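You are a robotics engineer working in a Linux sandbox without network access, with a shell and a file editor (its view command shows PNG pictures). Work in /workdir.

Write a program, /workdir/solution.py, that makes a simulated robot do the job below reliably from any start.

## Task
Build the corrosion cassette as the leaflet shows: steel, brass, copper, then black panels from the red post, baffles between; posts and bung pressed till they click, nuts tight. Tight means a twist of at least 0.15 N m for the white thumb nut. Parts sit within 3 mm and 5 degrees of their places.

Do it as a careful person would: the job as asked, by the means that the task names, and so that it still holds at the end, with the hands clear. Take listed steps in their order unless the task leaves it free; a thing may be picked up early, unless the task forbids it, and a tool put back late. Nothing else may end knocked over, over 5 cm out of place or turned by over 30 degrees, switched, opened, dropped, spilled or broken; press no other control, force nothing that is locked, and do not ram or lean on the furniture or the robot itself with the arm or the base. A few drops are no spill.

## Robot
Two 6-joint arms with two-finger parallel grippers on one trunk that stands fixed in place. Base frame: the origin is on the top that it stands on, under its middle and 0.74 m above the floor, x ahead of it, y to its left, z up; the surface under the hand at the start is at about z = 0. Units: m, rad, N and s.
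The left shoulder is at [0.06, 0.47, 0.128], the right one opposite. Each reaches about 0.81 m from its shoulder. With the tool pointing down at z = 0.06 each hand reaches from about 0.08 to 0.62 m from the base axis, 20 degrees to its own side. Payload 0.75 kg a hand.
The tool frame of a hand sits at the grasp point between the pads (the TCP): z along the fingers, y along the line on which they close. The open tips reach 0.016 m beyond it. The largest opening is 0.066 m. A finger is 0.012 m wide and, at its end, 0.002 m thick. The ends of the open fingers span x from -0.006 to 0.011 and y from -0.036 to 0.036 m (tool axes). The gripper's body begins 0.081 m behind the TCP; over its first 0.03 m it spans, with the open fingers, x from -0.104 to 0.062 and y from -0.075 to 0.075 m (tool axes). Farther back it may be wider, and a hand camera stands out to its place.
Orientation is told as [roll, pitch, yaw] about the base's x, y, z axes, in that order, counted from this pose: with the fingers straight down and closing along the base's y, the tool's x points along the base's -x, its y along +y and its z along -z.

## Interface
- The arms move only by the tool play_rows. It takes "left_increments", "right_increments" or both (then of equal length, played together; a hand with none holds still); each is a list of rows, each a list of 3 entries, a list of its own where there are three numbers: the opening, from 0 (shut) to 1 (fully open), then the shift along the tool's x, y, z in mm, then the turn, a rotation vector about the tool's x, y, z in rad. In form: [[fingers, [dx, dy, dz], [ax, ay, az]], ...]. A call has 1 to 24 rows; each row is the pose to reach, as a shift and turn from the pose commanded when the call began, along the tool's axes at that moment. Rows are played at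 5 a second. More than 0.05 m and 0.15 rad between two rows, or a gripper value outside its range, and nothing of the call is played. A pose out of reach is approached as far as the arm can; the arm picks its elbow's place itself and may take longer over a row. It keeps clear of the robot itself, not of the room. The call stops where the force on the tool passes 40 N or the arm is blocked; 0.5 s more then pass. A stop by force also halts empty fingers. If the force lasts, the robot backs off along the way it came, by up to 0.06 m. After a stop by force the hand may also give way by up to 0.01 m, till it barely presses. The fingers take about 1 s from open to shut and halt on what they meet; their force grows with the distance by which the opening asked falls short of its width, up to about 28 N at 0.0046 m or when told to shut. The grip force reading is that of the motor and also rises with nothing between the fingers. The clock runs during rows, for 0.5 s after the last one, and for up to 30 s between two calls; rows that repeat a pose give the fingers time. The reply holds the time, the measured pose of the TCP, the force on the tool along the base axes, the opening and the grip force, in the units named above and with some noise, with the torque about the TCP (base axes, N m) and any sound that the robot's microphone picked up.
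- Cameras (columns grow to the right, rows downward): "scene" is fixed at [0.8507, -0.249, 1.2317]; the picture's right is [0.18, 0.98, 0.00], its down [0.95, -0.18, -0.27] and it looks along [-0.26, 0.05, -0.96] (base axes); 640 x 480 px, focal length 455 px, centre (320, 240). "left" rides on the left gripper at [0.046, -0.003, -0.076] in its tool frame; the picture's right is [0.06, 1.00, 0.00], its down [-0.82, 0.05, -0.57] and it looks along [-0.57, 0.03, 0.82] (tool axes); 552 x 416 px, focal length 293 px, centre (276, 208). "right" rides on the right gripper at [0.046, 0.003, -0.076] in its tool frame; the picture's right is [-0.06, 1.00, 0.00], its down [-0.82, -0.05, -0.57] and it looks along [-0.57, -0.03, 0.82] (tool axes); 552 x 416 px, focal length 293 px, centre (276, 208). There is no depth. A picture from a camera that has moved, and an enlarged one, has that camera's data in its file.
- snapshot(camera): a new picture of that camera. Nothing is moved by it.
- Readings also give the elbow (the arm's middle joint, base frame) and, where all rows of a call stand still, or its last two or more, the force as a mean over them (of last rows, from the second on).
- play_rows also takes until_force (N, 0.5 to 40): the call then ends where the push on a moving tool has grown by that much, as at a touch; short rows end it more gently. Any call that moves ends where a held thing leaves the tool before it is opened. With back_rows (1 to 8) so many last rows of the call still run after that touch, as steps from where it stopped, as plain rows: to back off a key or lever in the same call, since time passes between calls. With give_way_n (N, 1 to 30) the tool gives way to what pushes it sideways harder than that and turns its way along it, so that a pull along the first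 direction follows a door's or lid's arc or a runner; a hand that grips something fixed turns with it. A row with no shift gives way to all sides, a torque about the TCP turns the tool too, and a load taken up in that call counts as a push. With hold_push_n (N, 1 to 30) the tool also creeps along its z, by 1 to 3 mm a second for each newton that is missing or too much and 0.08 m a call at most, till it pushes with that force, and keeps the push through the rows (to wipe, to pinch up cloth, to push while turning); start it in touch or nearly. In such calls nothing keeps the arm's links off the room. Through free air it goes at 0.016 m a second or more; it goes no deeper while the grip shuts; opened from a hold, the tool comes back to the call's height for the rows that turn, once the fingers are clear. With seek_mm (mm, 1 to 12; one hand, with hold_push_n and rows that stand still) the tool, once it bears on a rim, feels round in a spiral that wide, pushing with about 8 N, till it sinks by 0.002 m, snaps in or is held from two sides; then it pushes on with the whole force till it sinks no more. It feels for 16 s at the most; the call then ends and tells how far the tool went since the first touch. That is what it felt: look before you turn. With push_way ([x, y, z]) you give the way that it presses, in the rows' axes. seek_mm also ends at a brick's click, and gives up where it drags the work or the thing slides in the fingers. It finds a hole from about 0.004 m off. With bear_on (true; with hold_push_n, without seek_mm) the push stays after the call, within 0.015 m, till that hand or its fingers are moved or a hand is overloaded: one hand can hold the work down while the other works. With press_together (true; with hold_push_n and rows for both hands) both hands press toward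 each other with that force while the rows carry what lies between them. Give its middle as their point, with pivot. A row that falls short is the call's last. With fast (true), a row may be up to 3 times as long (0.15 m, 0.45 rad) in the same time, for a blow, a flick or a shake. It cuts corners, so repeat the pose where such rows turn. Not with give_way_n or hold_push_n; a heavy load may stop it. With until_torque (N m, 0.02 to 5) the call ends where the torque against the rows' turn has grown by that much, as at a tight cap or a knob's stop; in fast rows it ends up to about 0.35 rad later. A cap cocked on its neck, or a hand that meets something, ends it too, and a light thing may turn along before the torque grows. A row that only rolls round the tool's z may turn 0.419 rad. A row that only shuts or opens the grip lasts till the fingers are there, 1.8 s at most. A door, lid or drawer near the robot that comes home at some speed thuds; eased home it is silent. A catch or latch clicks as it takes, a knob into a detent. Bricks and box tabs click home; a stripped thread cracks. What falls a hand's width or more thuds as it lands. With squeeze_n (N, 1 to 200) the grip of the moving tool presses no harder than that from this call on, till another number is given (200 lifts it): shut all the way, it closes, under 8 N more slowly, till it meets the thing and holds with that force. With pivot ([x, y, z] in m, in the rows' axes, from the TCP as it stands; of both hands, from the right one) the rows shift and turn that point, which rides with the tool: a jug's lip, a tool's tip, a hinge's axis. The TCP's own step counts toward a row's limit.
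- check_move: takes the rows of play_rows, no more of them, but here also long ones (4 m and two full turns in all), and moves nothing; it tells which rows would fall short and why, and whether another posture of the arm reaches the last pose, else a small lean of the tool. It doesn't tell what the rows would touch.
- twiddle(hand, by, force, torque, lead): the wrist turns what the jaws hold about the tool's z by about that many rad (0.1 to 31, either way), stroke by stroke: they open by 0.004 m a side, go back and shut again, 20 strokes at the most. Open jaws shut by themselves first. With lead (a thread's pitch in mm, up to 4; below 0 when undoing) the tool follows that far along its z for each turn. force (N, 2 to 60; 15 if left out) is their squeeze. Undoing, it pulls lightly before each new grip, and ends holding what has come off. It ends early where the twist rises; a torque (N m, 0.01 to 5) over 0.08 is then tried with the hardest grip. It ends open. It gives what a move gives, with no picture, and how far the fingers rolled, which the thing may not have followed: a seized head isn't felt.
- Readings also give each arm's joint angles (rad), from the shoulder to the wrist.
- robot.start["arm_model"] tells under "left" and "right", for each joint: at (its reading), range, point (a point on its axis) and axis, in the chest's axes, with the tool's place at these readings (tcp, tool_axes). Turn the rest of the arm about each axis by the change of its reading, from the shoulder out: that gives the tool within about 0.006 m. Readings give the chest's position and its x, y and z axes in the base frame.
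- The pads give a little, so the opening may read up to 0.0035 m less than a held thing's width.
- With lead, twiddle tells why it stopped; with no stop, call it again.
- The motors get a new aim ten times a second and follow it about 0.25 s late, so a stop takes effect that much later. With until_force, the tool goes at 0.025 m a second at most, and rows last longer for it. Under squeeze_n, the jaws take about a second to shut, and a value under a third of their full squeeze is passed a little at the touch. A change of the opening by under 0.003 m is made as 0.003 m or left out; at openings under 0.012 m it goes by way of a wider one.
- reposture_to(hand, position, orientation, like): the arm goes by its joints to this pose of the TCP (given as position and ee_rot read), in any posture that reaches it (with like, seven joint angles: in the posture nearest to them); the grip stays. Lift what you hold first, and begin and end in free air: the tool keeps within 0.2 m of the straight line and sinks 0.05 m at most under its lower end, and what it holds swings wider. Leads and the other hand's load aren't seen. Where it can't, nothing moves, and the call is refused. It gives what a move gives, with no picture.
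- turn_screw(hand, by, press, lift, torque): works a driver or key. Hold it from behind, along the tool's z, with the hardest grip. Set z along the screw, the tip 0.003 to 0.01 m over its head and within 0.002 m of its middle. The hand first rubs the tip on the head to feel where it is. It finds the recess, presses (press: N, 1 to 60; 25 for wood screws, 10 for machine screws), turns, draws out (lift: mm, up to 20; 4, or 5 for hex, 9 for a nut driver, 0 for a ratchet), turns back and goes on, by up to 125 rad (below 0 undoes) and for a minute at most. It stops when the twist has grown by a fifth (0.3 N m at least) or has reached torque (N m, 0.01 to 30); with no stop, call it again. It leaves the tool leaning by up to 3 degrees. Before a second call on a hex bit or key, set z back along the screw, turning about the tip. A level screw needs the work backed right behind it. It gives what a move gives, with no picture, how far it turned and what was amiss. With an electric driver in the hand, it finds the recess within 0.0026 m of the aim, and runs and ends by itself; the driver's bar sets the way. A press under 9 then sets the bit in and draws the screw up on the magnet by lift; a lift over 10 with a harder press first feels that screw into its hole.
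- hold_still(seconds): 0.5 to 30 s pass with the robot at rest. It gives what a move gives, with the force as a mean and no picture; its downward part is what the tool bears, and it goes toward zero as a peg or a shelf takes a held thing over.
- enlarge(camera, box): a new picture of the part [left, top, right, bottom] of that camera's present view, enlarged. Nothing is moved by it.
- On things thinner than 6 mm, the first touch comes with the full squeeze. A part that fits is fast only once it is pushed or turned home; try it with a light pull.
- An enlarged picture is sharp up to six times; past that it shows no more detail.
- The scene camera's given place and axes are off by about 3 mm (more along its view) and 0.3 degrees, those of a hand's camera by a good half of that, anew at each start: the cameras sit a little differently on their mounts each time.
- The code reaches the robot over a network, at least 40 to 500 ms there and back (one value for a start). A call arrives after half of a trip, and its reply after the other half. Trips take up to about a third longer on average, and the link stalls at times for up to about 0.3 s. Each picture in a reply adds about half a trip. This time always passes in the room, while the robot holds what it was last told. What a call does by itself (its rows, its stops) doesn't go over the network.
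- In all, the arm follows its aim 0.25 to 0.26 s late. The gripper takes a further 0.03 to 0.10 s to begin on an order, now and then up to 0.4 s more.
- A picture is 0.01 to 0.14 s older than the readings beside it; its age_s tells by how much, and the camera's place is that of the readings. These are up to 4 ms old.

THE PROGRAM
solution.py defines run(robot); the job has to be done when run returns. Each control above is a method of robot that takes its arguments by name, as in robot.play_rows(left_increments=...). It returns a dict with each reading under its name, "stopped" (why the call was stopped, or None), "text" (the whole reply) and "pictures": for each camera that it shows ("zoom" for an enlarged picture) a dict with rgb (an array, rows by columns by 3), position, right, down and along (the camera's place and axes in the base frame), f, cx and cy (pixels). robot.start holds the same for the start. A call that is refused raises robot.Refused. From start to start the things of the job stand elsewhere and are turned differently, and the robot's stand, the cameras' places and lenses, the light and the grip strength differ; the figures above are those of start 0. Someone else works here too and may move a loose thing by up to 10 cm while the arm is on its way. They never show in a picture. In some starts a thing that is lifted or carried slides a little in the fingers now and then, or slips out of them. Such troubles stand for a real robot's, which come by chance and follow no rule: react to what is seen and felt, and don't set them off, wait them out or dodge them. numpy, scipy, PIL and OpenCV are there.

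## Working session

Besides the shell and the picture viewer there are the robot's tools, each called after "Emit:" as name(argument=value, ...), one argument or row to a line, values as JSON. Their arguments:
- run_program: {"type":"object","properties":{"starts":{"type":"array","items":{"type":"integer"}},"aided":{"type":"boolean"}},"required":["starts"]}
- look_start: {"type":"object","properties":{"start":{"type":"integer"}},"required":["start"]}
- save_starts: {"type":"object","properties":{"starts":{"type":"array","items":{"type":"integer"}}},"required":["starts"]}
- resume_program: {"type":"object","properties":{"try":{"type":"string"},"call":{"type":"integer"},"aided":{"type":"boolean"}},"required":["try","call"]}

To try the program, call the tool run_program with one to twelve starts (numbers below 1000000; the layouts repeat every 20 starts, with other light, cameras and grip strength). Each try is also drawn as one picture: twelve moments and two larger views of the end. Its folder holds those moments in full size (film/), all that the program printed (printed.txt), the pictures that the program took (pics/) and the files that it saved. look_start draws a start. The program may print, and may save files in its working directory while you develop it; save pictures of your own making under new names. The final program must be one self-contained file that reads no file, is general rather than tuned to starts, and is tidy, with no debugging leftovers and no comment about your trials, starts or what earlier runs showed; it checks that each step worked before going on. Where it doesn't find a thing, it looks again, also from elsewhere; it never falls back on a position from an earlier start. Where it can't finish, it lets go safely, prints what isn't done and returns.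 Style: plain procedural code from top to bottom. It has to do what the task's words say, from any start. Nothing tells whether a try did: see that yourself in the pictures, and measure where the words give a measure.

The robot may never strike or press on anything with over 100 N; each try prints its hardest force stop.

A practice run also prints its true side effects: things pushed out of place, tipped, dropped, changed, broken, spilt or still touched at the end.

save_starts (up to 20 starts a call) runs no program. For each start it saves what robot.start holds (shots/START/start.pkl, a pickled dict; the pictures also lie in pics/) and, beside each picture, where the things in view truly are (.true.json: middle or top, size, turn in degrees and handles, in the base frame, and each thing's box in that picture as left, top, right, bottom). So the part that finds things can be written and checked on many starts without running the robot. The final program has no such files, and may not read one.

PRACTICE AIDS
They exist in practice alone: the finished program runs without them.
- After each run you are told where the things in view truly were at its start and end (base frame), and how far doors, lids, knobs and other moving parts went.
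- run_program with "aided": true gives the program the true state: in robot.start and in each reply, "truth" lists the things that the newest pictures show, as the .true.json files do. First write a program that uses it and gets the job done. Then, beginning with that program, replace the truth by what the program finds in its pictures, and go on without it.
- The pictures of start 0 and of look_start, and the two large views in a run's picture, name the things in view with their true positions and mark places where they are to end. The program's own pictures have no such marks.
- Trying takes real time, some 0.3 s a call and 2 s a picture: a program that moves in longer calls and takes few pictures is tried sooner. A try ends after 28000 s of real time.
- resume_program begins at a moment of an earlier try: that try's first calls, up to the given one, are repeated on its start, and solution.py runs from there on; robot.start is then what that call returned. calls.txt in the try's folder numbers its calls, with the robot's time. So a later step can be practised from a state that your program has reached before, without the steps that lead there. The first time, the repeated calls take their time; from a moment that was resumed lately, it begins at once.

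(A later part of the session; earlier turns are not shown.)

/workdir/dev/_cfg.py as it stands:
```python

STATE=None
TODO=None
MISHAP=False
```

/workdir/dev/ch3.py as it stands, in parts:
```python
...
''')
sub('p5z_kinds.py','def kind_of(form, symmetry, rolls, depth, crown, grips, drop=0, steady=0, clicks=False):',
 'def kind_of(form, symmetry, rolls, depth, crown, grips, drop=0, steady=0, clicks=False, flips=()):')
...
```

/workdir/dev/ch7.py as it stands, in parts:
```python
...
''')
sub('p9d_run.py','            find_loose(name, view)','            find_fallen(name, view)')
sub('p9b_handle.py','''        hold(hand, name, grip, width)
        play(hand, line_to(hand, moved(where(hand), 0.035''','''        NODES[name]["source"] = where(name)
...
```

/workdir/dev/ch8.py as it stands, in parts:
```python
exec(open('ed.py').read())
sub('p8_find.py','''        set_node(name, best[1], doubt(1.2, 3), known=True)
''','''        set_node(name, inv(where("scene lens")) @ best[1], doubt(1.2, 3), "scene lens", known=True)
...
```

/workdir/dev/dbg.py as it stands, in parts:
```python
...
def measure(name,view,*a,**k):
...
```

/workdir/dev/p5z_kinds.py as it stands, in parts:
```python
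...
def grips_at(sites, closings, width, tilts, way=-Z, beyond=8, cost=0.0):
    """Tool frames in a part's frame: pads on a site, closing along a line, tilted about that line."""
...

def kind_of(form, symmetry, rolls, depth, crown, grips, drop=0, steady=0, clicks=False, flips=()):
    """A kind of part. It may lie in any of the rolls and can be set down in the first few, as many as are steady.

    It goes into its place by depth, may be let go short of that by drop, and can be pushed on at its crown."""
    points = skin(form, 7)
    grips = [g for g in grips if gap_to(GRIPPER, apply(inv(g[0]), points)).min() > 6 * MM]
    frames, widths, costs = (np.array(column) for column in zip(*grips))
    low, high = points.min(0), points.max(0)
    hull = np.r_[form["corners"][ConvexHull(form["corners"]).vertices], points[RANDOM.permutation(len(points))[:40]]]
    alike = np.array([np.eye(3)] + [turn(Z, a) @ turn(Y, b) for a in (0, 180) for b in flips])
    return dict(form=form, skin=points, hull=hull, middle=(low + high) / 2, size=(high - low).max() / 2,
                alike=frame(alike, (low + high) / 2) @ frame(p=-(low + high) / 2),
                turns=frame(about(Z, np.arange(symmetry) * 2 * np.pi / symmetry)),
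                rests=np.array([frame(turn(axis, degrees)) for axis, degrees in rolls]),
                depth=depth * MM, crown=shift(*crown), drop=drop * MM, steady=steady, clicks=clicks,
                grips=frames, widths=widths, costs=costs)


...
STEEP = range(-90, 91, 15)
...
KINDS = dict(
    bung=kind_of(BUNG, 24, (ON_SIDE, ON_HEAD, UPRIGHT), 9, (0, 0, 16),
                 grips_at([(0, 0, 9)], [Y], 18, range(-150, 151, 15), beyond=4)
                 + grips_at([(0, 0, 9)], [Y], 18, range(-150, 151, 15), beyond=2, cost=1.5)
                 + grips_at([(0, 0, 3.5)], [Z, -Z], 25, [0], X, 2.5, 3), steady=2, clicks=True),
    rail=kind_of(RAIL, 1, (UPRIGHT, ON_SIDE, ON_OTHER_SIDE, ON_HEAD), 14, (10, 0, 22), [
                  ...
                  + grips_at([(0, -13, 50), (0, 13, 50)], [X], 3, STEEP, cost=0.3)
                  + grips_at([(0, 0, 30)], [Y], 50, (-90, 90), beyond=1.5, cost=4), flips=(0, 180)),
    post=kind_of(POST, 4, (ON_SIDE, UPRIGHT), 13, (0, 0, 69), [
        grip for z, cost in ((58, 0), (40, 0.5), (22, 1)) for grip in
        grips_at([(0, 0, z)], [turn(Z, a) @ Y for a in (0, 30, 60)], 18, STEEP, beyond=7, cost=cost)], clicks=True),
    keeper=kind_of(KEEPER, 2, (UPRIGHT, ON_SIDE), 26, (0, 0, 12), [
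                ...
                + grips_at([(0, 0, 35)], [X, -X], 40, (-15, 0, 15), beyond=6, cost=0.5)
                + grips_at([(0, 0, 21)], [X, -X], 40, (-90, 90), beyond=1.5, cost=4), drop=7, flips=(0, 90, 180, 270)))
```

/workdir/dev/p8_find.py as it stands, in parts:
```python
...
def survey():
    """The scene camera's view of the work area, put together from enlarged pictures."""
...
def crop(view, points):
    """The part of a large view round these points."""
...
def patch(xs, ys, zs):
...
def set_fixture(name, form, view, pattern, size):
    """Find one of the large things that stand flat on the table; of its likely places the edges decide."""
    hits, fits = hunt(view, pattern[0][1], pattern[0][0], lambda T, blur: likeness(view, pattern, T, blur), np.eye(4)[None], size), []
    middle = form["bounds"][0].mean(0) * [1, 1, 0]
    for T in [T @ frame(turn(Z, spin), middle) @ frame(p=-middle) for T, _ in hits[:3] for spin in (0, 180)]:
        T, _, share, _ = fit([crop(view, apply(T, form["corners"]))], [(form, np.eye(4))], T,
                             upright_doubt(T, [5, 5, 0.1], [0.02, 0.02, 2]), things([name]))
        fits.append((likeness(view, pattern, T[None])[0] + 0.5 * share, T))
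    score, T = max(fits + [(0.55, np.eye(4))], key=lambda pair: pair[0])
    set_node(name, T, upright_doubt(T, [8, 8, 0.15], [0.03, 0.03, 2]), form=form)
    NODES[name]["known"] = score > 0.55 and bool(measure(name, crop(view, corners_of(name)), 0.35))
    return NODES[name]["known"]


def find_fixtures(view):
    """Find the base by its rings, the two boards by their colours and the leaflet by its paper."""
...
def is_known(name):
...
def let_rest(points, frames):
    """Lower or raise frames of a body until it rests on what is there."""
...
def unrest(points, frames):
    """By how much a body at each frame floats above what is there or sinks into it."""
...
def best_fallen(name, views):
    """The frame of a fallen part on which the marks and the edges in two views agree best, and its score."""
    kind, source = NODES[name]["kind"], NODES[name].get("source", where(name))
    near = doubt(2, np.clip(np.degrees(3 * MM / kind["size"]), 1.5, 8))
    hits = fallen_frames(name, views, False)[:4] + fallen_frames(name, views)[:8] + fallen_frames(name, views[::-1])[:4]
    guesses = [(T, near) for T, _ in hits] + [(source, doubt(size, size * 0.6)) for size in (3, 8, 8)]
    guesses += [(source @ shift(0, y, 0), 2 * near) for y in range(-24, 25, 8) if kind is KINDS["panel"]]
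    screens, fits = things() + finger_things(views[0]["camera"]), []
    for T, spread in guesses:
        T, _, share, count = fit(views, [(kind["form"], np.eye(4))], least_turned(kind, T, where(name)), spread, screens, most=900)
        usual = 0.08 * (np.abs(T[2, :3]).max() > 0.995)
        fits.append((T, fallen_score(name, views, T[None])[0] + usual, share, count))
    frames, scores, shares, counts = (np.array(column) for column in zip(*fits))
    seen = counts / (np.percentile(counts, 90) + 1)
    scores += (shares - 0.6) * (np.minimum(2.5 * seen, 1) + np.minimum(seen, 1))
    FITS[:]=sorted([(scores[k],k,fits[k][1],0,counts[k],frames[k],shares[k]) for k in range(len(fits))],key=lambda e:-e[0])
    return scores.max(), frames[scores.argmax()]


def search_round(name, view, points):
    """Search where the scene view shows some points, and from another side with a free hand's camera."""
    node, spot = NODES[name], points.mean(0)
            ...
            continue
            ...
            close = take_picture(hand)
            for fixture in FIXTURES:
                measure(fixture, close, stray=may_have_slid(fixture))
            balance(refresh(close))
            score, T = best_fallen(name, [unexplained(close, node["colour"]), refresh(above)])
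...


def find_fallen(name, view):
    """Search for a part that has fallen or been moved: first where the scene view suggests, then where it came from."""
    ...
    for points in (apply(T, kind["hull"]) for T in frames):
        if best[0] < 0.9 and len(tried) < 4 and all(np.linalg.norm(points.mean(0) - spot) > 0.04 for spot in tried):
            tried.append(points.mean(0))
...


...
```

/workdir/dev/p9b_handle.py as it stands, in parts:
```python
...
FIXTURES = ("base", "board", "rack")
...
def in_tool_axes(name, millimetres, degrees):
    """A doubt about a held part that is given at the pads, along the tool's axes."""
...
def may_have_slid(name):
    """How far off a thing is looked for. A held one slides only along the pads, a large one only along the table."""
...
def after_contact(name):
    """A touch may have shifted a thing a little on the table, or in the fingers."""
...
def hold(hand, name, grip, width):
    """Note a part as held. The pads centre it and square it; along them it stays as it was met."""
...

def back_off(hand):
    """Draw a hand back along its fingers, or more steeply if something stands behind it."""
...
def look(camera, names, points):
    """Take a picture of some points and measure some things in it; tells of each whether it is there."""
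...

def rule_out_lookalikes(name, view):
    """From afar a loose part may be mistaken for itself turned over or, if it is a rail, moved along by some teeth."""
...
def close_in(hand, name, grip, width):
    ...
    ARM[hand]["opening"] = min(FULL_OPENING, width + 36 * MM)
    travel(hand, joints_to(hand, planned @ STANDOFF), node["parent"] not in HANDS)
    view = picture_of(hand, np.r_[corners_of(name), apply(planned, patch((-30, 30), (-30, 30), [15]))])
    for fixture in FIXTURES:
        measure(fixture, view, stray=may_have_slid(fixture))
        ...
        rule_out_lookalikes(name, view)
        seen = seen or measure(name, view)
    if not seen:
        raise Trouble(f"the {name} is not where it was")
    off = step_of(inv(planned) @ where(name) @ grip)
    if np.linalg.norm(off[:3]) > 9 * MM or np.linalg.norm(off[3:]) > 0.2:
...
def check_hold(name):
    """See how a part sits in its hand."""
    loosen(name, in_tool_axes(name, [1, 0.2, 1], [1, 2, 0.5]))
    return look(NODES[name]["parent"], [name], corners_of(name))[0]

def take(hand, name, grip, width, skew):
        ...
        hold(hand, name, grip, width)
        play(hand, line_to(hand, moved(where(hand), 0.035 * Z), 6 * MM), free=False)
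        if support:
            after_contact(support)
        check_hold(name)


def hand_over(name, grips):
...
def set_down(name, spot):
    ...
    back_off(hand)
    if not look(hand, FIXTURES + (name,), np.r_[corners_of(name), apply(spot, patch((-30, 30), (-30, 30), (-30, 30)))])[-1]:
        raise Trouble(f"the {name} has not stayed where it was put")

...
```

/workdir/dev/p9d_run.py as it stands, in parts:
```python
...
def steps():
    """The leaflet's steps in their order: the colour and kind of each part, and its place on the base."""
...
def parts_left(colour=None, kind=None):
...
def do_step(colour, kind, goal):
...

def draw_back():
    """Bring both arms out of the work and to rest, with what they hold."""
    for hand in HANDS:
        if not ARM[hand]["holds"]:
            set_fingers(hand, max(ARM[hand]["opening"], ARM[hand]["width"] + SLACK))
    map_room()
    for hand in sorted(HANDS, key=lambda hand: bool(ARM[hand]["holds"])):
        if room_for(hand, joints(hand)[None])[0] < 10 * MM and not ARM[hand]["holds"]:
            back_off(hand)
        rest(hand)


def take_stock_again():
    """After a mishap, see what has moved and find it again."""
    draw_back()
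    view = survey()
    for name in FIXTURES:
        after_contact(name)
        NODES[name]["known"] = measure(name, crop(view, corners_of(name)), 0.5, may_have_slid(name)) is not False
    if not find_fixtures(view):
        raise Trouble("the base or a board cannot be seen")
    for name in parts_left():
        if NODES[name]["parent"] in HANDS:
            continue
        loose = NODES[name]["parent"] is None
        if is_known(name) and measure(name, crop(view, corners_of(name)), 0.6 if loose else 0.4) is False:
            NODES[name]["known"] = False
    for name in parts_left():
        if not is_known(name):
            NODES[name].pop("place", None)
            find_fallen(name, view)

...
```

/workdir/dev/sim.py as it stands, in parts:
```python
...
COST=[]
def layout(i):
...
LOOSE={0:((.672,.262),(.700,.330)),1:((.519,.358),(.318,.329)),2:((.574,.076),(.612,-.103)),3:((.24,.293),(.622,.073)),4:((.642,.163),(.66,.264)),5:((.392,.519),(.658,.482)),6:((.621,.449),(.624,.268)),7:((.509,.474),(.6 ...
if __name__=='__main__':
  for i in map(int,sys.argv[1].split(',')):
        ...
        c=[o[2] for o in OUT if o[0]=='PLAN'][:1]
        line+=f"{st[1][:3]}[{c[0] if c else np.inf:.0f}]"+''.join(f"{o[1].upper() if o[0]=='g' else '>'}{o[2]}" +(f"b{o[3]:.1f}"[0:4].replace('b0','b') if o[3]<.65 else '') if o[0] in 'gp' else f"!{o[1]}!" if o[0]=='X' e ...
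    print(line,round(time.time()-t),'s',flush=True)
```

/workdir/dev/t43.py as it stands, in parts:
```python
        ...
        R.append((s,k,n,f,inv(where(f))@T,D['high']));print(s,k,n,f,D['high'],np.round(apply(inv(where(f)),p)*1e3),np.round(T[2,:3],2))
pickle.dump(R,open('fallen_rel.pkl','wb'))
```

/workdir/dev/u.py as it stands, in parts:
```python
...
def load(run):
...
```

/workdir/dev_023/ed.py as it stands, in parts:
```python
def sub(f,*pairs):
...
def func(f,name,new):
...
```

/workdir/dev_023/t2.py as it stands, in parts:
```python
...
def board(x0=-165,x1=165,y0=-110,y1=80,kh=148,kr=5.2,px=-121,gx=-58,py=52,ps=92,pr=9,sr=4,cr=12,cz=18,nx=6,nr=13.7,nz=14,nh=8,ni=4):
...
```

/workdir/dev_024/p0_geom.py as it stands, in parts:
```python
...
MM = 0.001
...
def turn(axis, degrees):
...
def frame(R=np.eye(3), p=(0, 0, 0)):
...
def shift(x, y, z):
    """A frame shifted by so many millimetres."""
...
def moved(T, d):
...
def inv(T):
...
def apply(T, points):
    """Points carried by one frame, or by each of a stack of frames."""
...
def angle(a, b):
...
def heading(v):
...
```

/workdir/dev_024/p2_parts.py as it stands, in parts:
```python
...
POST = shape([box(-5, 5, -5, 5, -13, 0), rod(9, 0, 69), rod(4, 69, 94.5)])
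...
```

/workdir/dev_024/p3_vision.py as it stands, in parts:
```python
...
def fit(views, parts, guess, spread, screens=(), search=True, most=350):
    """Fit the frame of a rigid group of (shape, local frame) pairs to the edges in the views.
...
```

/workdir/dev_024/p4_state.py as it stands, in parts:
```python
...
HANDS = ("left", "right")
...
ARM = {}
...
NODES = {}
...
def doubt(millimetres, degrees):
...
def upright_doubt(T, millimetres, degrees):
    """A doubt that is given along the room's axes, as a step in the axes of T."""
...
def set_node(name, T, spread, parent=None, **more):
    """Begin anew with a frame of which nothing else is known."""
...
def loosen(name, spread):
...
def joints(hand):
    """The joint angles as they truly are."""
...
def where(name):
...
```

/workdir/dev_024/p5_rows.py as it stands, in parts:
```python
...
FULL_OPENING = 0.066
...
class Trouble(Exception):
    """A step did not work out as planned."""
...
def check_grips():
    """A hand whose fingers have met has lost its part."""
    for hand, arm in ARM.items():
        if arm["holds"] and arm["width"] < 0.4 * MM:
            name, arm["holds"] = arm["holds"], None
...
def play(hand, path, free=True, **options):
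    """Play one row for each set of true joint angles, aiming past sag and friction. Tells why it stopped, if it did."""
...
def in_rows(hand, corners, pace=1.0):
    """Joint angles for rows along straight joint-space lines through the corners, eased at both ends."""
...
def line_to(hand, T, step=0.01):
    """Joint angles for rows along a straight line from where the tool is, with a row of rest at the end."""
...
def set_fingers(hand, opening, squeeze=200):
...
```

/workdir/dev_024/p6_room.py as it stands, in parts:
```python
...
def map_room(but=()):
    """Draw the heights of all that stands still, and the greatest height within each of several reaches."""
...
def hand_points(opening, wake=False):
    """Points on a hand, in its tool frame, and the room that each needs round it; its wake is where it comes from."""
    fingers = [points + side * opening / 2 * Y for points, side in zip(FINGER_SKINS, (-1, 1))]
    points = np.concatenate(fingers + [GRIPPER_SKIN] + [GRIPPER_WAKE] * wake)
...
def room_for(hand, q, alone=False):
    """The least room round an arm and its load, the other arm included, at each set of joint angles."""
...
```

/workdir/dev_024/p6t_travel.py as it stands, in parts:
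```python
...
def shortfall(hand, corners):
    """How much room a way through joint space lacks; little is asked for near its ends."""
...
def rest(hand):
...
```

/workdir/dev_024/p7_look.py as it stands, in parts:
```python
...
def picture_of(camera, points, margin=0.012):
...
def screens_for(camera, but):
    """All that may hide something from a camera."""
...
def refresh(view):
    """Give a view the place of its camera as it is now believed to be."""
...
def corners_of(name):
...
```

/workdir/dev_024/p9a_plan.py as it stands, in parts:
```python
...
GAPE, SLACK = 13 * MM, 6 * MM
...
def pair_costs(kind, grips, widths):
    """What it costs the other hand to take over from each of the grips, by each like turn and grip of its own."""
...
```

```bash
cd /workdir/dev; cat > t44.py <<'E'
src=open('sim.py').read().split("if __name__")[0];exec(src)
R=pickle.load(open('fallen_rel.pkl','rb'))
flat=lambda x,y,z,yaw,k='panel':frame(turn(Z,yaw),np.array([x,y,z])*MM)@KINDS[k]['rests'][0]@frame(p=-KINDS[k]['middle'])
R+=[('s',0,'panel 4','rack',flat(-130,0,1.5,20),0),('s',1,'panel 4','rack',flat(0,-165,1.5,70),0),('s',2,'panel 9','rack',flat(-40,150,7.5,100),0),('s',3,'panel 1','rack',flat(-42,60,21.7,10),0),
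 ('s',4,'tag','rack',flat(30,122,7.5,0,'tag'),0),('s',5,'tag','rack',flat(30,176,7.5,180,'tag'),0),('s',6,'tag','rack',frame(turn(X,-70),np.array([30,152,21])*MM),0),('s',7,'tag','rack',frame(turn(X,110),np.array([30,156,21])*MM),0),
 ('s',8,'panel 4','rack',shift(-63,0,31)@frame(turn(X,90))@shift(0,0,-30),0),('s',9,'panel 7','rack',shift(63,22,6),0)]
only=sys.argv[2].split(',') if len(sys.argv)>2 else None
for s,k,n,f,T,high in R:
    if only and not any(o in n for o in only): continue
    line=f'{s}/{k} {n} {f} h{high} {np.round(T[2,:3],1)}: '
    for i in map(int,sys.argv[1].split(',')):
        layout(i);st=steps();K=NODES[n]['kind'];col=NODES[n]['colour']
        mine=[j for j,x in enumerate(st) if KINDS[x[1]] is K and x[0]==col];j=mine[i%len(mine)] if f!='base' else mine[0]
        for x in st[:j]:
            m=[m for m in parts_left(*x[:2]) if m!=n][0];set_node(m,x[2],doubt(.3,.3),'base',done=True)
        for m in parts_left(*st[j][:2]):
            if m!=n: NODES[m]['known']=False
        set_node(n,where(f)@T,doubt(1,1));map_room([n])
        if f=='base': NODES[n]['T']=let_rest(K['hull'],NODES[n]['T'][None])[0] if unrest(K['hull'],where(n)[None])[0]>.004 else where(n)
        OUT=[];COST.clear();t=time.time()
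        try: do_step(*st[j])
        except Trouble as e: OUT.append(('X',str(e)[:16]))
        c=[o[2] for o in OUT if o[0]=='PLAN'][:1]
        line+=f"L{i}[{c[0] if c else np.inf:.0f}]"+''.join(f"{o[1].upper() if o[0]=='g' else '>'}{o[2]}" +(f"b{o[3]:.1f}"[0:4].replace('b0','b') if o[3]<.65 else '') if o[0] in 'gp' else f"!{o[1]}!" if o[0]=='X' else '' for o in OUT)+' '
    print(line,round(time.time()-t),flush=True)
E
python3 t44.py 0,3,6 panel,tag > o1.txt 2>&1 & python3 t44.py 0,3,6,12 post > o2.txt 2>&1; wait; cat o1.txt o2.txt
```

```text
140/0 tag rack h0 [0.4 0.  0.9]: L0[14]R52L36>34b.5 L3[1]R37>15 L6[5]R63>41  1
140/1 panel 9 base h1 [-0.1 -0.   1. ]: L0[0]R32>30 L3[0]R7>0 L6[0]R17>15  1
146/0 tag base h1 [-0.  0.  1.]: L0[18]R70L45>34b.5 L3[14]R70L46R32>19 L6[11]R70L23>15  3
146/1 panel 9 rack h1 [0.7 0.5 0.5]: L0[inf]!there is no way ! L3[inf]!there is no way ! L6[inf]!there is no way !  1
146/2 panel 4 rack h0 [0. 0. 1.]: L0[3]R30>30 L3[2]R0>0 L6[3]R15>15  1
146/5 panel 11 rack h0 [-0.  0.  1.]: L0[4]R28>30 L3[2]R2>0 L6[3]R43>45  1
146/7 panel 8 base h1 [-1.  -0.1  0. ]: L0[19]R4L42>45 L3[22]R4L52R16>45 L6[17]R4L38>30  2
146/8 panel 6 rack h0 [ 0. -0.  1.]: L0[0]R32>30 L3[2]R2>0 L6[0]R17>15  1
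152/0 tag base h1 [ 0. -1.  0.]: L0[inf]!there is no way ! L3[23]R1L64R33>26 L6[18]R89L20>19b.6  3
152/2 panel 4 rack h0 [ 0.1 -0.   1. ]: L0[3]R31>30 L3[2]R5>0 L6[3]R16>15  1
152/6 panel 11 rack h0 [-0.  0.  1.]: L0[4]R30>30 L3[2]R1>0 L6[3]R30>30  1
152/8 panel 8 rack h1 [-1.   0.1  0.1]: L0[inf]!there is no way ! L3[22]R11L39R34>45 L6[14]R11L59>30  2
152/9 panel 6 rack h0 [-1. -0. -0.]: L0[inf]!there is no way ! L3[inf]!there is no way ! L6[inf]!there is no way !  0
157/0 tag base h1 [-0.  0.  1.]: L0[14]R29L44>34b.5 L3[1]R14>15 L6[5]R40>41  1
157/1 panel 9 rack h1 [0.9 0.1 0.3]: L0[inf]!there is no way ! L3[inf]!there is no way ! L6[inf]!there is no way !  0
157/2 panel 4 rack h0 [-0.9 -0.   0.3]: L0[17]R20L71R16>60 L3[17]R20L44R27>60 L6[15]R20L65>45  2
157/5 panel 10 base h1 [-0.9  0.   0.3]: L0[12]R20L76>30 L3[17]R20L54>60 L6[13]R20L56>15  3
157/7 panel 8 rack h1 [ 0.9 -0.4  0.2]: L0[14]R25L43>45 L3[20]R25L19R16>45 L6[13]R25L59>30  2
157/8 panel 6 rack h0 [-0.1  0.   1. ]: L0[1]R16>15 L3[2]R5>0 L6[0]R16>15  1
s/0 panel 4 rack h0 [-1.  0.  0.]: L0[21]R0L44R36>60 L3[21]R0L38R29>60 L6[19]R0L25>45  2
s/1 panel 4 rack h0 [-1.  0.  0.]: L0[inf]!there is no way ! L3[inf]!there is no way ! L6[inf]!there is no way !  1
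s/2 panel 9 rack h0 [-1.  0.  0.]: L0[19]R0L60R39>60 L3[21]R0L33R20>60 L6[19]R0L44R68>60  2
s/3 panel 1 rack h0 [-1.  0.  0.]: L0[inf]!there is no way ! L3[inf]!there is no way ! L6[inf]!there is no way !  1
s/4 tag rack h0 [0. 1. 0.]: L0[25]R0L34>34b.5 L3[23]R0L80R60>26 L6[18]R0L51>19  2
s/5 tag rack h0 [0. 1. 0.]: L0[25]R0L32>34b.5 L3[22]R0L78R41>15 L6[18]R0L58>19  2
s/6 tag rack h0 [ 0.  -0.9  0.3]: L0[21]R20L62>34b.5 L3[17]R20L52R22>15 L6[13]R20L52>19  2
s/7 tag rack h0 [ 0.   0.9 -0.3]: L0[22]R20L47>34b.5 L3[19]R20L52R49>26 L6[15]R20L61>19  2
s/8 panel 4 rack h0 [0. 1. 0.]: L0[13]R0L28R38>60 L3[12]R15L82R25>60 L6[10]R15L57>45  2
s/9 panel 7 rack h0 [0. 0. 1.]: L0[7]R30L57>45 L3[3]R0>0 L6[5]R45>45  1
140/2 red post board h0 [1.  0.1 0. ]: L0[7]L58R59>60 L3[8]L49R43>60 L6[5]L49>45 L12[8]L58R47>60  2
140/6 green post board h1 [-0.  0.  1.]: L0[0]L15>15 L3[1]L45>45 L6[0]L14>15 L12[0]L15>15  1
146/3 red post board h0 [-0.  1. -0.]: L0[8]L17R65>15 L3[8]L2R34>0 L6[8]L2R46>0 L12[8]L47R60>30  3
146/9 green post base h1 [-0.  1. -0.]: L0[9]L33>75 L3[8]R32L52>45 L6[7]L33>75 L12[17]L29R60L62>60  2
152/3 red post board h0 [ 0.5  0.9 -0.1]: L0[7]L37R47>30 L3[6]L37R48>30 L6[6]L37R78>30 L12[7]L37R56>30  2
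152/10 green post board h1 [ 0.8 -0.6 -0. ]: L0[3]L29>75 L3[3]L51>45 L6[3]L29>75 L12[3]L62>30  1
157/3 red post board h0 [-1.  -0.1 -0.1]: L0[11]L36R73>30 L3[11]L36R60>30 L6[11]L36R72>30 L12[15]L36R49>30  3
157/9 green post board h1 [ 0.5 -0.9  0.1]: L0[23]L4R78L49>60 L3[inf]!there is no way ! L6[12]L4>90 L12[23]L4R33L42>60  3
```

```bash
cd /workdir/dev; cat > ch9.py <<'E'
exec(open('ed.py').read())
sub('p5z_kinds.py','''                  + grips_at([(0, 0, 30)], [Y], 50, (-90, 90), beyond=1.5, cost=4), flips''','''                  + grips_at([(0, 18, 30), (0, 18, 10)], [X], 3, range(-150, -29, 30), cost=2)
                  + rim_grips([(0, 0, z) for z in (10, 30, 50)], [Y], 50, X)
                  + rim_grips([(0, y, 30) for y in (-15, 0, 15)], [Z], 60, X), flips''')
sub('p5z_kinds.py','''                + grips_at([(0, 0, 21)], [X, -X], 40, (-90, 90), beyond=1.5, cost=4), drop''','''                + [grip for way in (Y, -Y) for closings, width in (([X, -X], 40), ([Z, -Z], 42))
                   for grip in rim_grips([(0, 0, 21)], closings, width, way)], drop''')
sub('p5z_kinds.py','''def kind_of(''','''def rim_grips(sites, closings, width, way):
    """Grips with the very fingertips on two edges of a plate, for when it lies on its face."""
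    return grips_at(sites, closings, width, range(-60, 61, 20), way, 1.5, width / 12)


def kind_of(''')
sub('p5z_kinds.py','18, STEEP, beyond=7','18, range(-120, 121, 15), beyond=7')
sub('p6_room.py','side * opening / 2 * Y for points','side * min(opening, FULL_OPENING) / 2 * Y for points')
E
python3 ch9.py; python3 - <<'E'
exec(open('/workdir/dev/u.py').read())
import time
for k,v in KINDS.items():
    t=time.time();pair_costs(v,v['grips'],v['widths']);print(k,len(v['grips']),round(time.time()-t,1))
G=KINDS['panel']['grips'];print([(np.round(g[:3,2],1).tolist(),np.round(g[:3,3]*1e3).tolist()) for g in G[35:42]])
E
python3 t44.py 0,3,6 panel,tag > o1.txt 2>&1 & python3 t44.py 0,3,6,12 post > o2.txt 2>&1; wait; cat o1.txt o2.txt | cut -c1-190
```

```text
bung 44 5.9
rail 126 1.7
panel 87 1.8
post 153 11.0
keeper 73 1.1
nut 24 1.7
tag 332 11.5
[([0.0, -0.5, 0.9], [0.0, 25.0, 25.0]), ([0.0, -0.9, 0.5], [0.0, 26.0, 29.0]), ([0.0, -1.0, -0.0], [0.0, 26.0, 33.0]), ([0.0, -0.9, -0.5], [0.0, 23.0, 37.0]), ([0.0, -0.5, -0.9], [0.0, 19.0, 38.0]), ([0.0, -0.5, 0.9], [0.0, 25.0, 5.0]), ([0.0, -0.9, 0.5], [0.0, 26.0, 9.0])]
140/0 tag rack h0 [0.4 0.  0.9]: L0[14]R52L50>34b.5 L3[1]R37>15 L6[5]R63>41  1
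140/1 panel 9 base h1 [-0.1 -0.   1. ]: L0[0]R32>30 L3[0]R7>0 L6[0]R17>15  1
146/0 tag base h1 [-0.  0.  1.]: L0[18]R70L65>34b.5 L3[14]R70L62R24>19 L6[11]R70L53>15  2
146/1 panel 9 rack h1 [0.7 0.5 0.5]: L0[15]R32L66R60>60 L3[18]R32L50R37>60 L6[14]R36>30  1
146/2 panel 4 rack h0 [0. 0. 1.]: L0[3]R30>30 L3[2]R0>0 L6[3]R15>15  1
146/5 panel 11 rack h0 [-0.  0.  1.]: L0[4]R28>30 L3[2]R2>0 L6[3]R43>45  1
146/7 panel 8 base h1 [-1.  -0.1  0. ]: L0[11]R4L34>45 L3[14]R4L73R37>45 L6[10]R4L45>30  3
146/8 panel 6 rack h0 [ 0. -0.  1.]: L0[0]R32>30 L3[2]R2>0 L6[0]R17>15  1
152/0 tag base h1 [ 0. -1.  0.]: L0[21]R21L85>34b.5 L3[14]R21L84R65>15 L6[11]R1L34>15  2
152/2 panel 4 rack h0 [ 0.1 -0.   1. ]: L0[3]R31>30 L3[2]R5>0 L6[3]R16>15  1
152/6 panel 11 rack h0 [-0.  0.  1.]: L0[4]R30>30 L3[2]R1>0 L6[3]R30>30  1
152/8 panel 8 rack h1 [-1.   0.1  0.1]: L0[16]R16L65>45 L3[17]R11L51R66>0 L6[12]R29L48>15  2
152/9 panel 6 rack h0 [-1. -0. -0.]: L0[inf]!there is no way ! L3[inf]!there is no way ! L6[inf]!there is no way !  1
157/0 tag base h1 [-0.  0.  1.]: L0[14]R29L47>34b.5 L3[1]R14>15 L6[5]R40>41  1
157/1 panel 9 rack h1 [0.9 0.1 0.3]: L0[12]R6>70 L3[12]R6>70 L6[4]R6>70  1
157/2 panel 4 rack h0 [-0.9 -0.   0.3]: L0[8]R1>70 L3[8]R1>70 L6[8]R1>70  1
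157/5 panel 10 base h1 [-0.9  0.   0.3]: L0[10]R20L43>30 L3[14]R1L109>70 L6[11]R20L11>15  3
157/7 panel 8 rack h1 [ 0.9 -0.4  0.2]: L0[12]R25L27>45 L3[16]R22L70>70 L6[11]R25L82>30  4
157/8 panel 6 rack h0 [-0.1  0.   1. ]: L0[1]R16>15 L3[2]R5>0 L6[0]R16>15  1
s/0 panel 4 rack h0 [-1.  0.  0.]: L0[19]R0L56R35>45 L3[19]R0L45R24>30 L6[16]R0L50>45  3
s/1 panel 4 rack h0 [-1.  0.  0.]: L0[inf]!there is no way ! L3[inf]!there is no way ! L6[inf]!there is no way !  0
s/2 panel 9 rack h0 [-1.  0.  0.]: L0[18]R0L60R24>30 L3[20]R0L70R43>30 L6[18]R0L57R32>30  2
s/3 panel 1 rack h0 [-1.  0.  0.]: L0[11]R20>70 L3[16]R20>70 L6[11]R20>70  1
s/4 tag rack h0 [0. 1. 0.]: L0[22]R0L31>34b.5 L3[20]R0L57R50>26 L6[15]R0L65>19  2
s/5 tag rack h0 [0. 1. 0.]: L0[22]R0L60>34b.5 L3[19]R0L42R45>15 L6[15]R0L26>19  2
s/6 tag rack h0 [ 0.  -0.9  0.3]: L0[18]R40L77>34b.5 L3[14]R40L41R17>15 L6[10]R20L51>19  2
s/7 tag rack h0 [ 0.   0.9 -0.3]: L0[19]R0L25>34b.5 L3[15]R0L75R34>15 L6[12]R20L26>19  2
s/8 panel 4 rack h0 [0. 1. 0.]: L0[13]R30L14>70 L3[10]R30>60 L6[10]R15L75>45  3
s/9 panel 7 rack h0 [0. 0. 1.]: L0[7]R30L55>45 L3[3]R0>0 L6[5]R45>45  1
140/2 red post board h0 [1.  0.1 0. ]: L0[7]L58R49>60 L3[8]L49R56>60 L6[5]L49>45 L12[8]L58R35>60  1
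140/6 green post board h1 [-0.  0.  1.]: L0[0]L15>15 L3[1]L45>45 L6[0]L15>15 L12[0]L15>15  1
146/3 red post board h0 [-0.  1. -0.]: L0[8]L17R58>15 L3[8]L2R34>0 L6[8]L2R60>0 L12[8]L47R43>30  2
146/9 green post base h1 [-0.  1. -0.]: L0[9]L33>75 L3[8]R32L79>45 L6[7]L33>75 L12[12]L28R79L50>30  3
152/3 red post board h0 [ 0.5  0.9 -0.1]: L0[7]L37R34>30 L3[6]L37R49>30 L6[6]L37R61>30 L12[7]L37R50>30  2
152/10 green post board h1 [ 0.8 -0.6 -0. ]: L0[3]L29>75 L3[3]L51>45 L6[3]L29>75 L12[3]L62>30  1
157/3 red post board h0 [-1.  -0.1 -0.1]: L0[11]L36R19>30 L3[11]L36R54>30 L6[11]L36R53>30 L12[15]L10R47>30  3
157/9 green post board h1 [ 0.5 -0.9  0.1]: L0[15]L34R82L73>30 L3[16]L34R37>45 L6[12]L4>90 L12[15]L34R90L23>30  2
```

```bash
cd /workdir/dev; cat > ch10.py <<'E'
exec(open('ed.py').read())
sub('p5z_kinds.py','way, 1.5, width / 12)','way, 1.5, width / 6)')
sub('p5z_kinds.py','range(-150, -29, 30), cost=2)','range(-150, -29, 30), cost=4)')
sub('p8_find.py','''        usual = 0.08 * (np.abs(T[2, :3]).max() > 0.995)
''','''        usual = 0.08 * (np.abs(T[2, :3]).max() > 0.995) - angle(T[:3, 2], where(name)[:3, 2]) / 1200
''')
sub('p8_find.py','scores += (shares - 0.6) * (np.minimum(2.5 * seen, 1) + np.minimum(seen, 1))','scores += (shares - 0.55) * np.interp(seen, [0, 0.4, 1], [0, 1.1, 1.8])')
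sub('p8_find.py','''            for fixture in FIXTURES:
                measure(fixture, close, stray=may_have_slid(fixture))
''','''            measure_fixtures(close)
''')
sub('p8_find.py','best[0] < 0.9 and','best[0] < 0.8 and')
sub('p8_find.py','''    set_node(name, T, upright_doubt(T, [8, 8, 0.15], [0.03, 0.03, 2]), form=form)
    NODES[name]["known"] = score > 0.55 and bool(measure(name, crop(view, corners_of(name)), 0.35))
    return NODES[name]["known"]''','''    if score > 0.55:
        set_node(name, T, upright_doubt(T, [8, 8, 0.15], [0.03, 0.03, 2]), form=form)
        NODES[name]["known"] = bool(measure(name, crop(view, corners_of(name)), 0.35))
    return is_known(name)''')
sub('p5_rows.py','''    """A hand whose fingers have met has lost its part."""
    for hand, arm in ARM.items():
        if arm["holds"] and arm["width"] < 0.4 * MM:''','''    """A hand whose fingers have come closer than its part is wide has lost it."""
    for hand, arm in ARM.items():
        if arm["holds"] and arm["width"] < max(0.4 * MM, 0.7 * NODES[arm["holds"]]["width"] - 3 * MM):''')
sub('p9b_handle.py','''def rule_out_lookalikes(''','''def measure_fixtures(view, least=None):
    """Measure the base and the boards in a picture; tells which of them are not where they should be."""
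    return [name for name in FIXTURES if is_known(name) and measure(name, view, least, may_have_slid(name)) is False]


def check_fixtures():
    """Close up, one slot looks like the next; so see from above that nobody has moved the base or a board."""
    gone = measure_fixtures(picture_of("scene", np.concatenate([corners_of(name) for name in FIXTURES]), 0), 0.45)
    if gone:
        raise Trouble(f"the {gone[0]} has been moved")


def find_roll(name, view):
    """A post that has fallen may have rolled any way; its square peg tells."""
    screens, spread = screens_for(view["camera"], [name]), doubt(0.3, [0.4, 0.4, 8])
    fits = [fit([refresh(view)], [(POST, np.eye(4))], where(name) @ frame(turn(Z, roll)), spread, screens, most=2000)
            for roll in range(-30, 46, 15)]
    found = max(fits, key=lambda entry: entry[3] * (entry[2] - 0.6))[0]
    NODES[name]["T"] = NODES[name]["T"] @ frame(turn(Z, heading((inv(where(name)) @ found)[:3, 0])))


def rule_out_lookalikes(''')
sub('p9b_handle.py','''    for fixture in FIXTURES:
        measure(fixture, view, stray=may_have_slid(fixture))
    seen''','''    measure_fixtures(view)
    seen''')
sub('p9b_handle.py','''node["parent"] not in HANDS)
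    view = picture_of(hand,''','''node["parent"] not in HANDS)
    check_fixtures()
    view = picture_of(hand,''')
sub('p9b_handle.py','''        seen = seen or measure(name, view)
''','''        seen = seen or measure(name, view)
        if node["kind"] is KINDS["post"]:
            find_roll(name, view)
''')
sub('p9b_handle.py','''        if support:
            after_contact(support)
''','''        if support:
            after_contact(support)
        elif NODES[name]["kind"] is KINDS["post"]:
            loosen(name, doubt(0, [0, 0, 7]))
''')
sub('p9b_handle.py','''    if not look(hand, FIXTURES + (name,), np.r_[corners_of(name), apply(spot, patch((-30, 30), (-30, 30), (-30, 30)))])[-1]:
''','''    view = picture_of(hand, np.r_[corners_of(name), apply(spot, patch((-30, 30), (-30, 30), (-30, 30)))])
    measure_fixtures(view)
    if not measure(name, view, stray=may_have_slid(name)):
''')
sub('p9b_handle.py','''    loosen(name, in_tool_axes(name, [1, 0.2, 1], [1, 2, 0.5]))
    ARM[other]["opening"]''','''    check_fixtures()
    loosen(name, in_tool_axes(name, [1, 0.2, 1], [1, 2, 0.5]))
    ARM[other]["opening"]''')
sub('p9b_handle.py','''        play(hand, line_to(hand, moved(where(hand), 0.035 * Z), 6 * MM), free=False)
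''','''        lift(hand)
''')
sub('p9b_handle.py','''def back_off(hand):''','''def lift(hand):
    play(hand, line_to(hand, moved(where(hand), 0.035 * Z), 6 * MM), free=False)


def back_off(hand):''')
func('p9d_run.py','draw_back','''def draw_back():
    """Bring both arms up out of the work and to rest, with what they hold."""
    for hand in HANDS:
        if not ARM[hand]["holds"]:
            set_fingers(hand, max(ARM[hand]["opening"], ARM[hand]["width"] + SLACK))
    map_room()
    for hand in sorted(HANDS, key=lambda hand: bool(ARM[hand]["holds"])):
        if room_for(hand, joints(hand)[None])[0] < 10 * MM:
            (lift if ARM[hand]["holds"] else back_off)(hand)
        way = joints(hand) - np.outer([0, 0.2], np.eye(6)[1])
        if where(hand)[2, 3] < 0.16 and shortfall(hand, way) < 5 * MM:
            play(hand, in_rows(hand, way))
        rest(hand)
''')
func('p9d_run.py','take_stock_again','''def take_stock_again():
    """After a mishap, see what has moved and find it again."""
    draw_back()
    view = survey()
    for name in filter(is_known, FIXTURES):
        after_contact(name)
        NODES[name]["known"] = measure(name, crop(view, corners_of(name)), 0.6, may_have_slid(name)) is not False
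    if not find_fixtures(view) and not is_known("base"):
        raise Trouble("the base cannot be seen")
    for name in filter(is_known, parts_left()):
        if NODES[name]["parent"] not in HANDS:
            least = 0.6 if NODES[name]["parent"] is None else 0.4
            NODES[name]["known"] = measure(name, crop(view, corners_of(name)), least) is not False
    for name in parts_left():
        if not is_known(name):
            NODES[name].pop("place", None)
            find_fallen(name, view)
    map_room()
''')
E
python3 ch10.py; grep -n "least" p9d_run.py | head; grep -h "fit scene" /workdir/runs/02[34]*/log.txt | awk '{print $4,$5=="1"||$5=="2"?"":"", $0}' | grep -E "scene (base|rack|board)" | awk '{for(i=1;i<=NF;i++) if($i=="True"||$i=="False"){print $(i-1),$i,int($(i+1)*10)/10}}' | sort | uniq -c
```

```text
55:            least = 0.6 if NODES[name]["parent"] is None else 0.4
56:            NODES[name]["known"] = measure(name, crop(view, corners_of(name)), least) is not False
72:            cost, at = least(tool_costs(hand, tool_for(name, spots), NODES[name]["width"] + GAPE))
      1 base False 0.6
     18 base True 0.8
     45 base True 0.9
      8 board True 0.8
     21 board True 0.9
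      3 rack True 0.6
      5 rack True 0.7
     14 rack True 0.8
      7 rack True 0.9
```

```bash
cd /workdir/dev; ls; wc -l p*.py; cat mk.sh; cat go.py
```

```text
_cfg.py
cal.pkl
ch1.py
ch10.py
ch2.py
ch3.py
ch4.py
ch5.py
ch6.py
ch7.py
ch8.py
ch9.py
dbg.py
e1.py
e2.py
e3.py
e4.py
e5.py
e6.py
e7.py
e8.py
e9.py
ed.py
fallen_140.pkl
fallen_146.pkl
fallen_152.pkl
fallen_157.pkl
fallen_rel.pkl
fin.py
go.py
lay.py
lib0.py
mk.sh
o1.txt
o2.txt
old_p3.txt
old_p9b.txt
p0_geom.py
p1_shapes.py
p2_parts.py
p3_vision.py
p4_state.py
p5_rows.py
p5z_kinds.py
p6_room.py
p6t_travel.py
p7_look.py
p8_find.py
p9a_plan.py
p9b_handle.py
p9c_nuts.py
p9d_run.py
q1.py
s1.txt
s1_old.txt
s2.txt
s2_old.txt
s3.txt
s4.txt
sim.py
t1.py
t10.py
t11.py
t12.py
t13.py
t14.py
t15.py
t16.py
t17.py
t18.py
t19.py
t2.py
t20.py
t21.py
t22.py
t23.py
t3.py
t30.py
t31.py
t32.py
t33.py
t34.py
t35.py
t36.py
t37.py
t38.py
t39.py
t4.py
t40.py
t41.py
t42.py
t43.py
t44.py
t5.py
t6.py
t7.py
t8.py
t9.py
u.py
util.py
v.py
x1.py
x2.py
x3.py
x4.py
x5.py
x6.py
    88 p0_geom.py
    91 p1_shapes.py
    62 p2_parts.py
   186 p3_vision.py
   206 p4_state.py
   157 p5_rows.py
    71 p5z_kinds.py
   106 p6_room.py
    65 p6t_travel.py
   140 p7_look.py
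   471 p8_find.py
   145 p9a_plan.py
   393 p9b_handle.py
    88 p9c_nuts.py
   100 p9d_run.py
  2369 total
#!/bin/bash
# usage: mk.sh extra files...  -> ../solution.py
cd /workdir/dev; cat $(ls p[0-9]*.py) "$@" > ../solution.py; python3 -m pyflakes ../solution.py 2>/dev/null | head; python3 -c "import ast;ast.parse(open('../solution.py').read())"
# usage: go.py 'TODO expr' [run state] [extra files]  -> builds ../solution.py ; prints the call to resume from
import sys,glob,pickle,base64,zlib,os
a=sys.argv[1:];todo=a.pop(0);extra=[x for x in a if x.endswith('.py')] or ['e9.py'];a=[x for x in a if not x.endswith('.py')];st=None
if a:
    f=sorted(glob.glob(f'/workdir/runs/{a[0]}*/{a[1]}*.pkl'))[0];b=open(f,'rb').read();st=base64.b64encode(zlib.compress(b)).decode()
    print('resume try',f.split('/')[3],'call',pickle.loads(b)['n'])
open('/workdir/dev/_cfg.py','w').write(f'\nSTATE={st!r}\nTODO={todo}\nMISHAP={bool(a) and a[1][0]=="m"}\n')
os.system('/workdir/dev/mk.sh _cfg.py dbg.py '+' '.join(extra))
```

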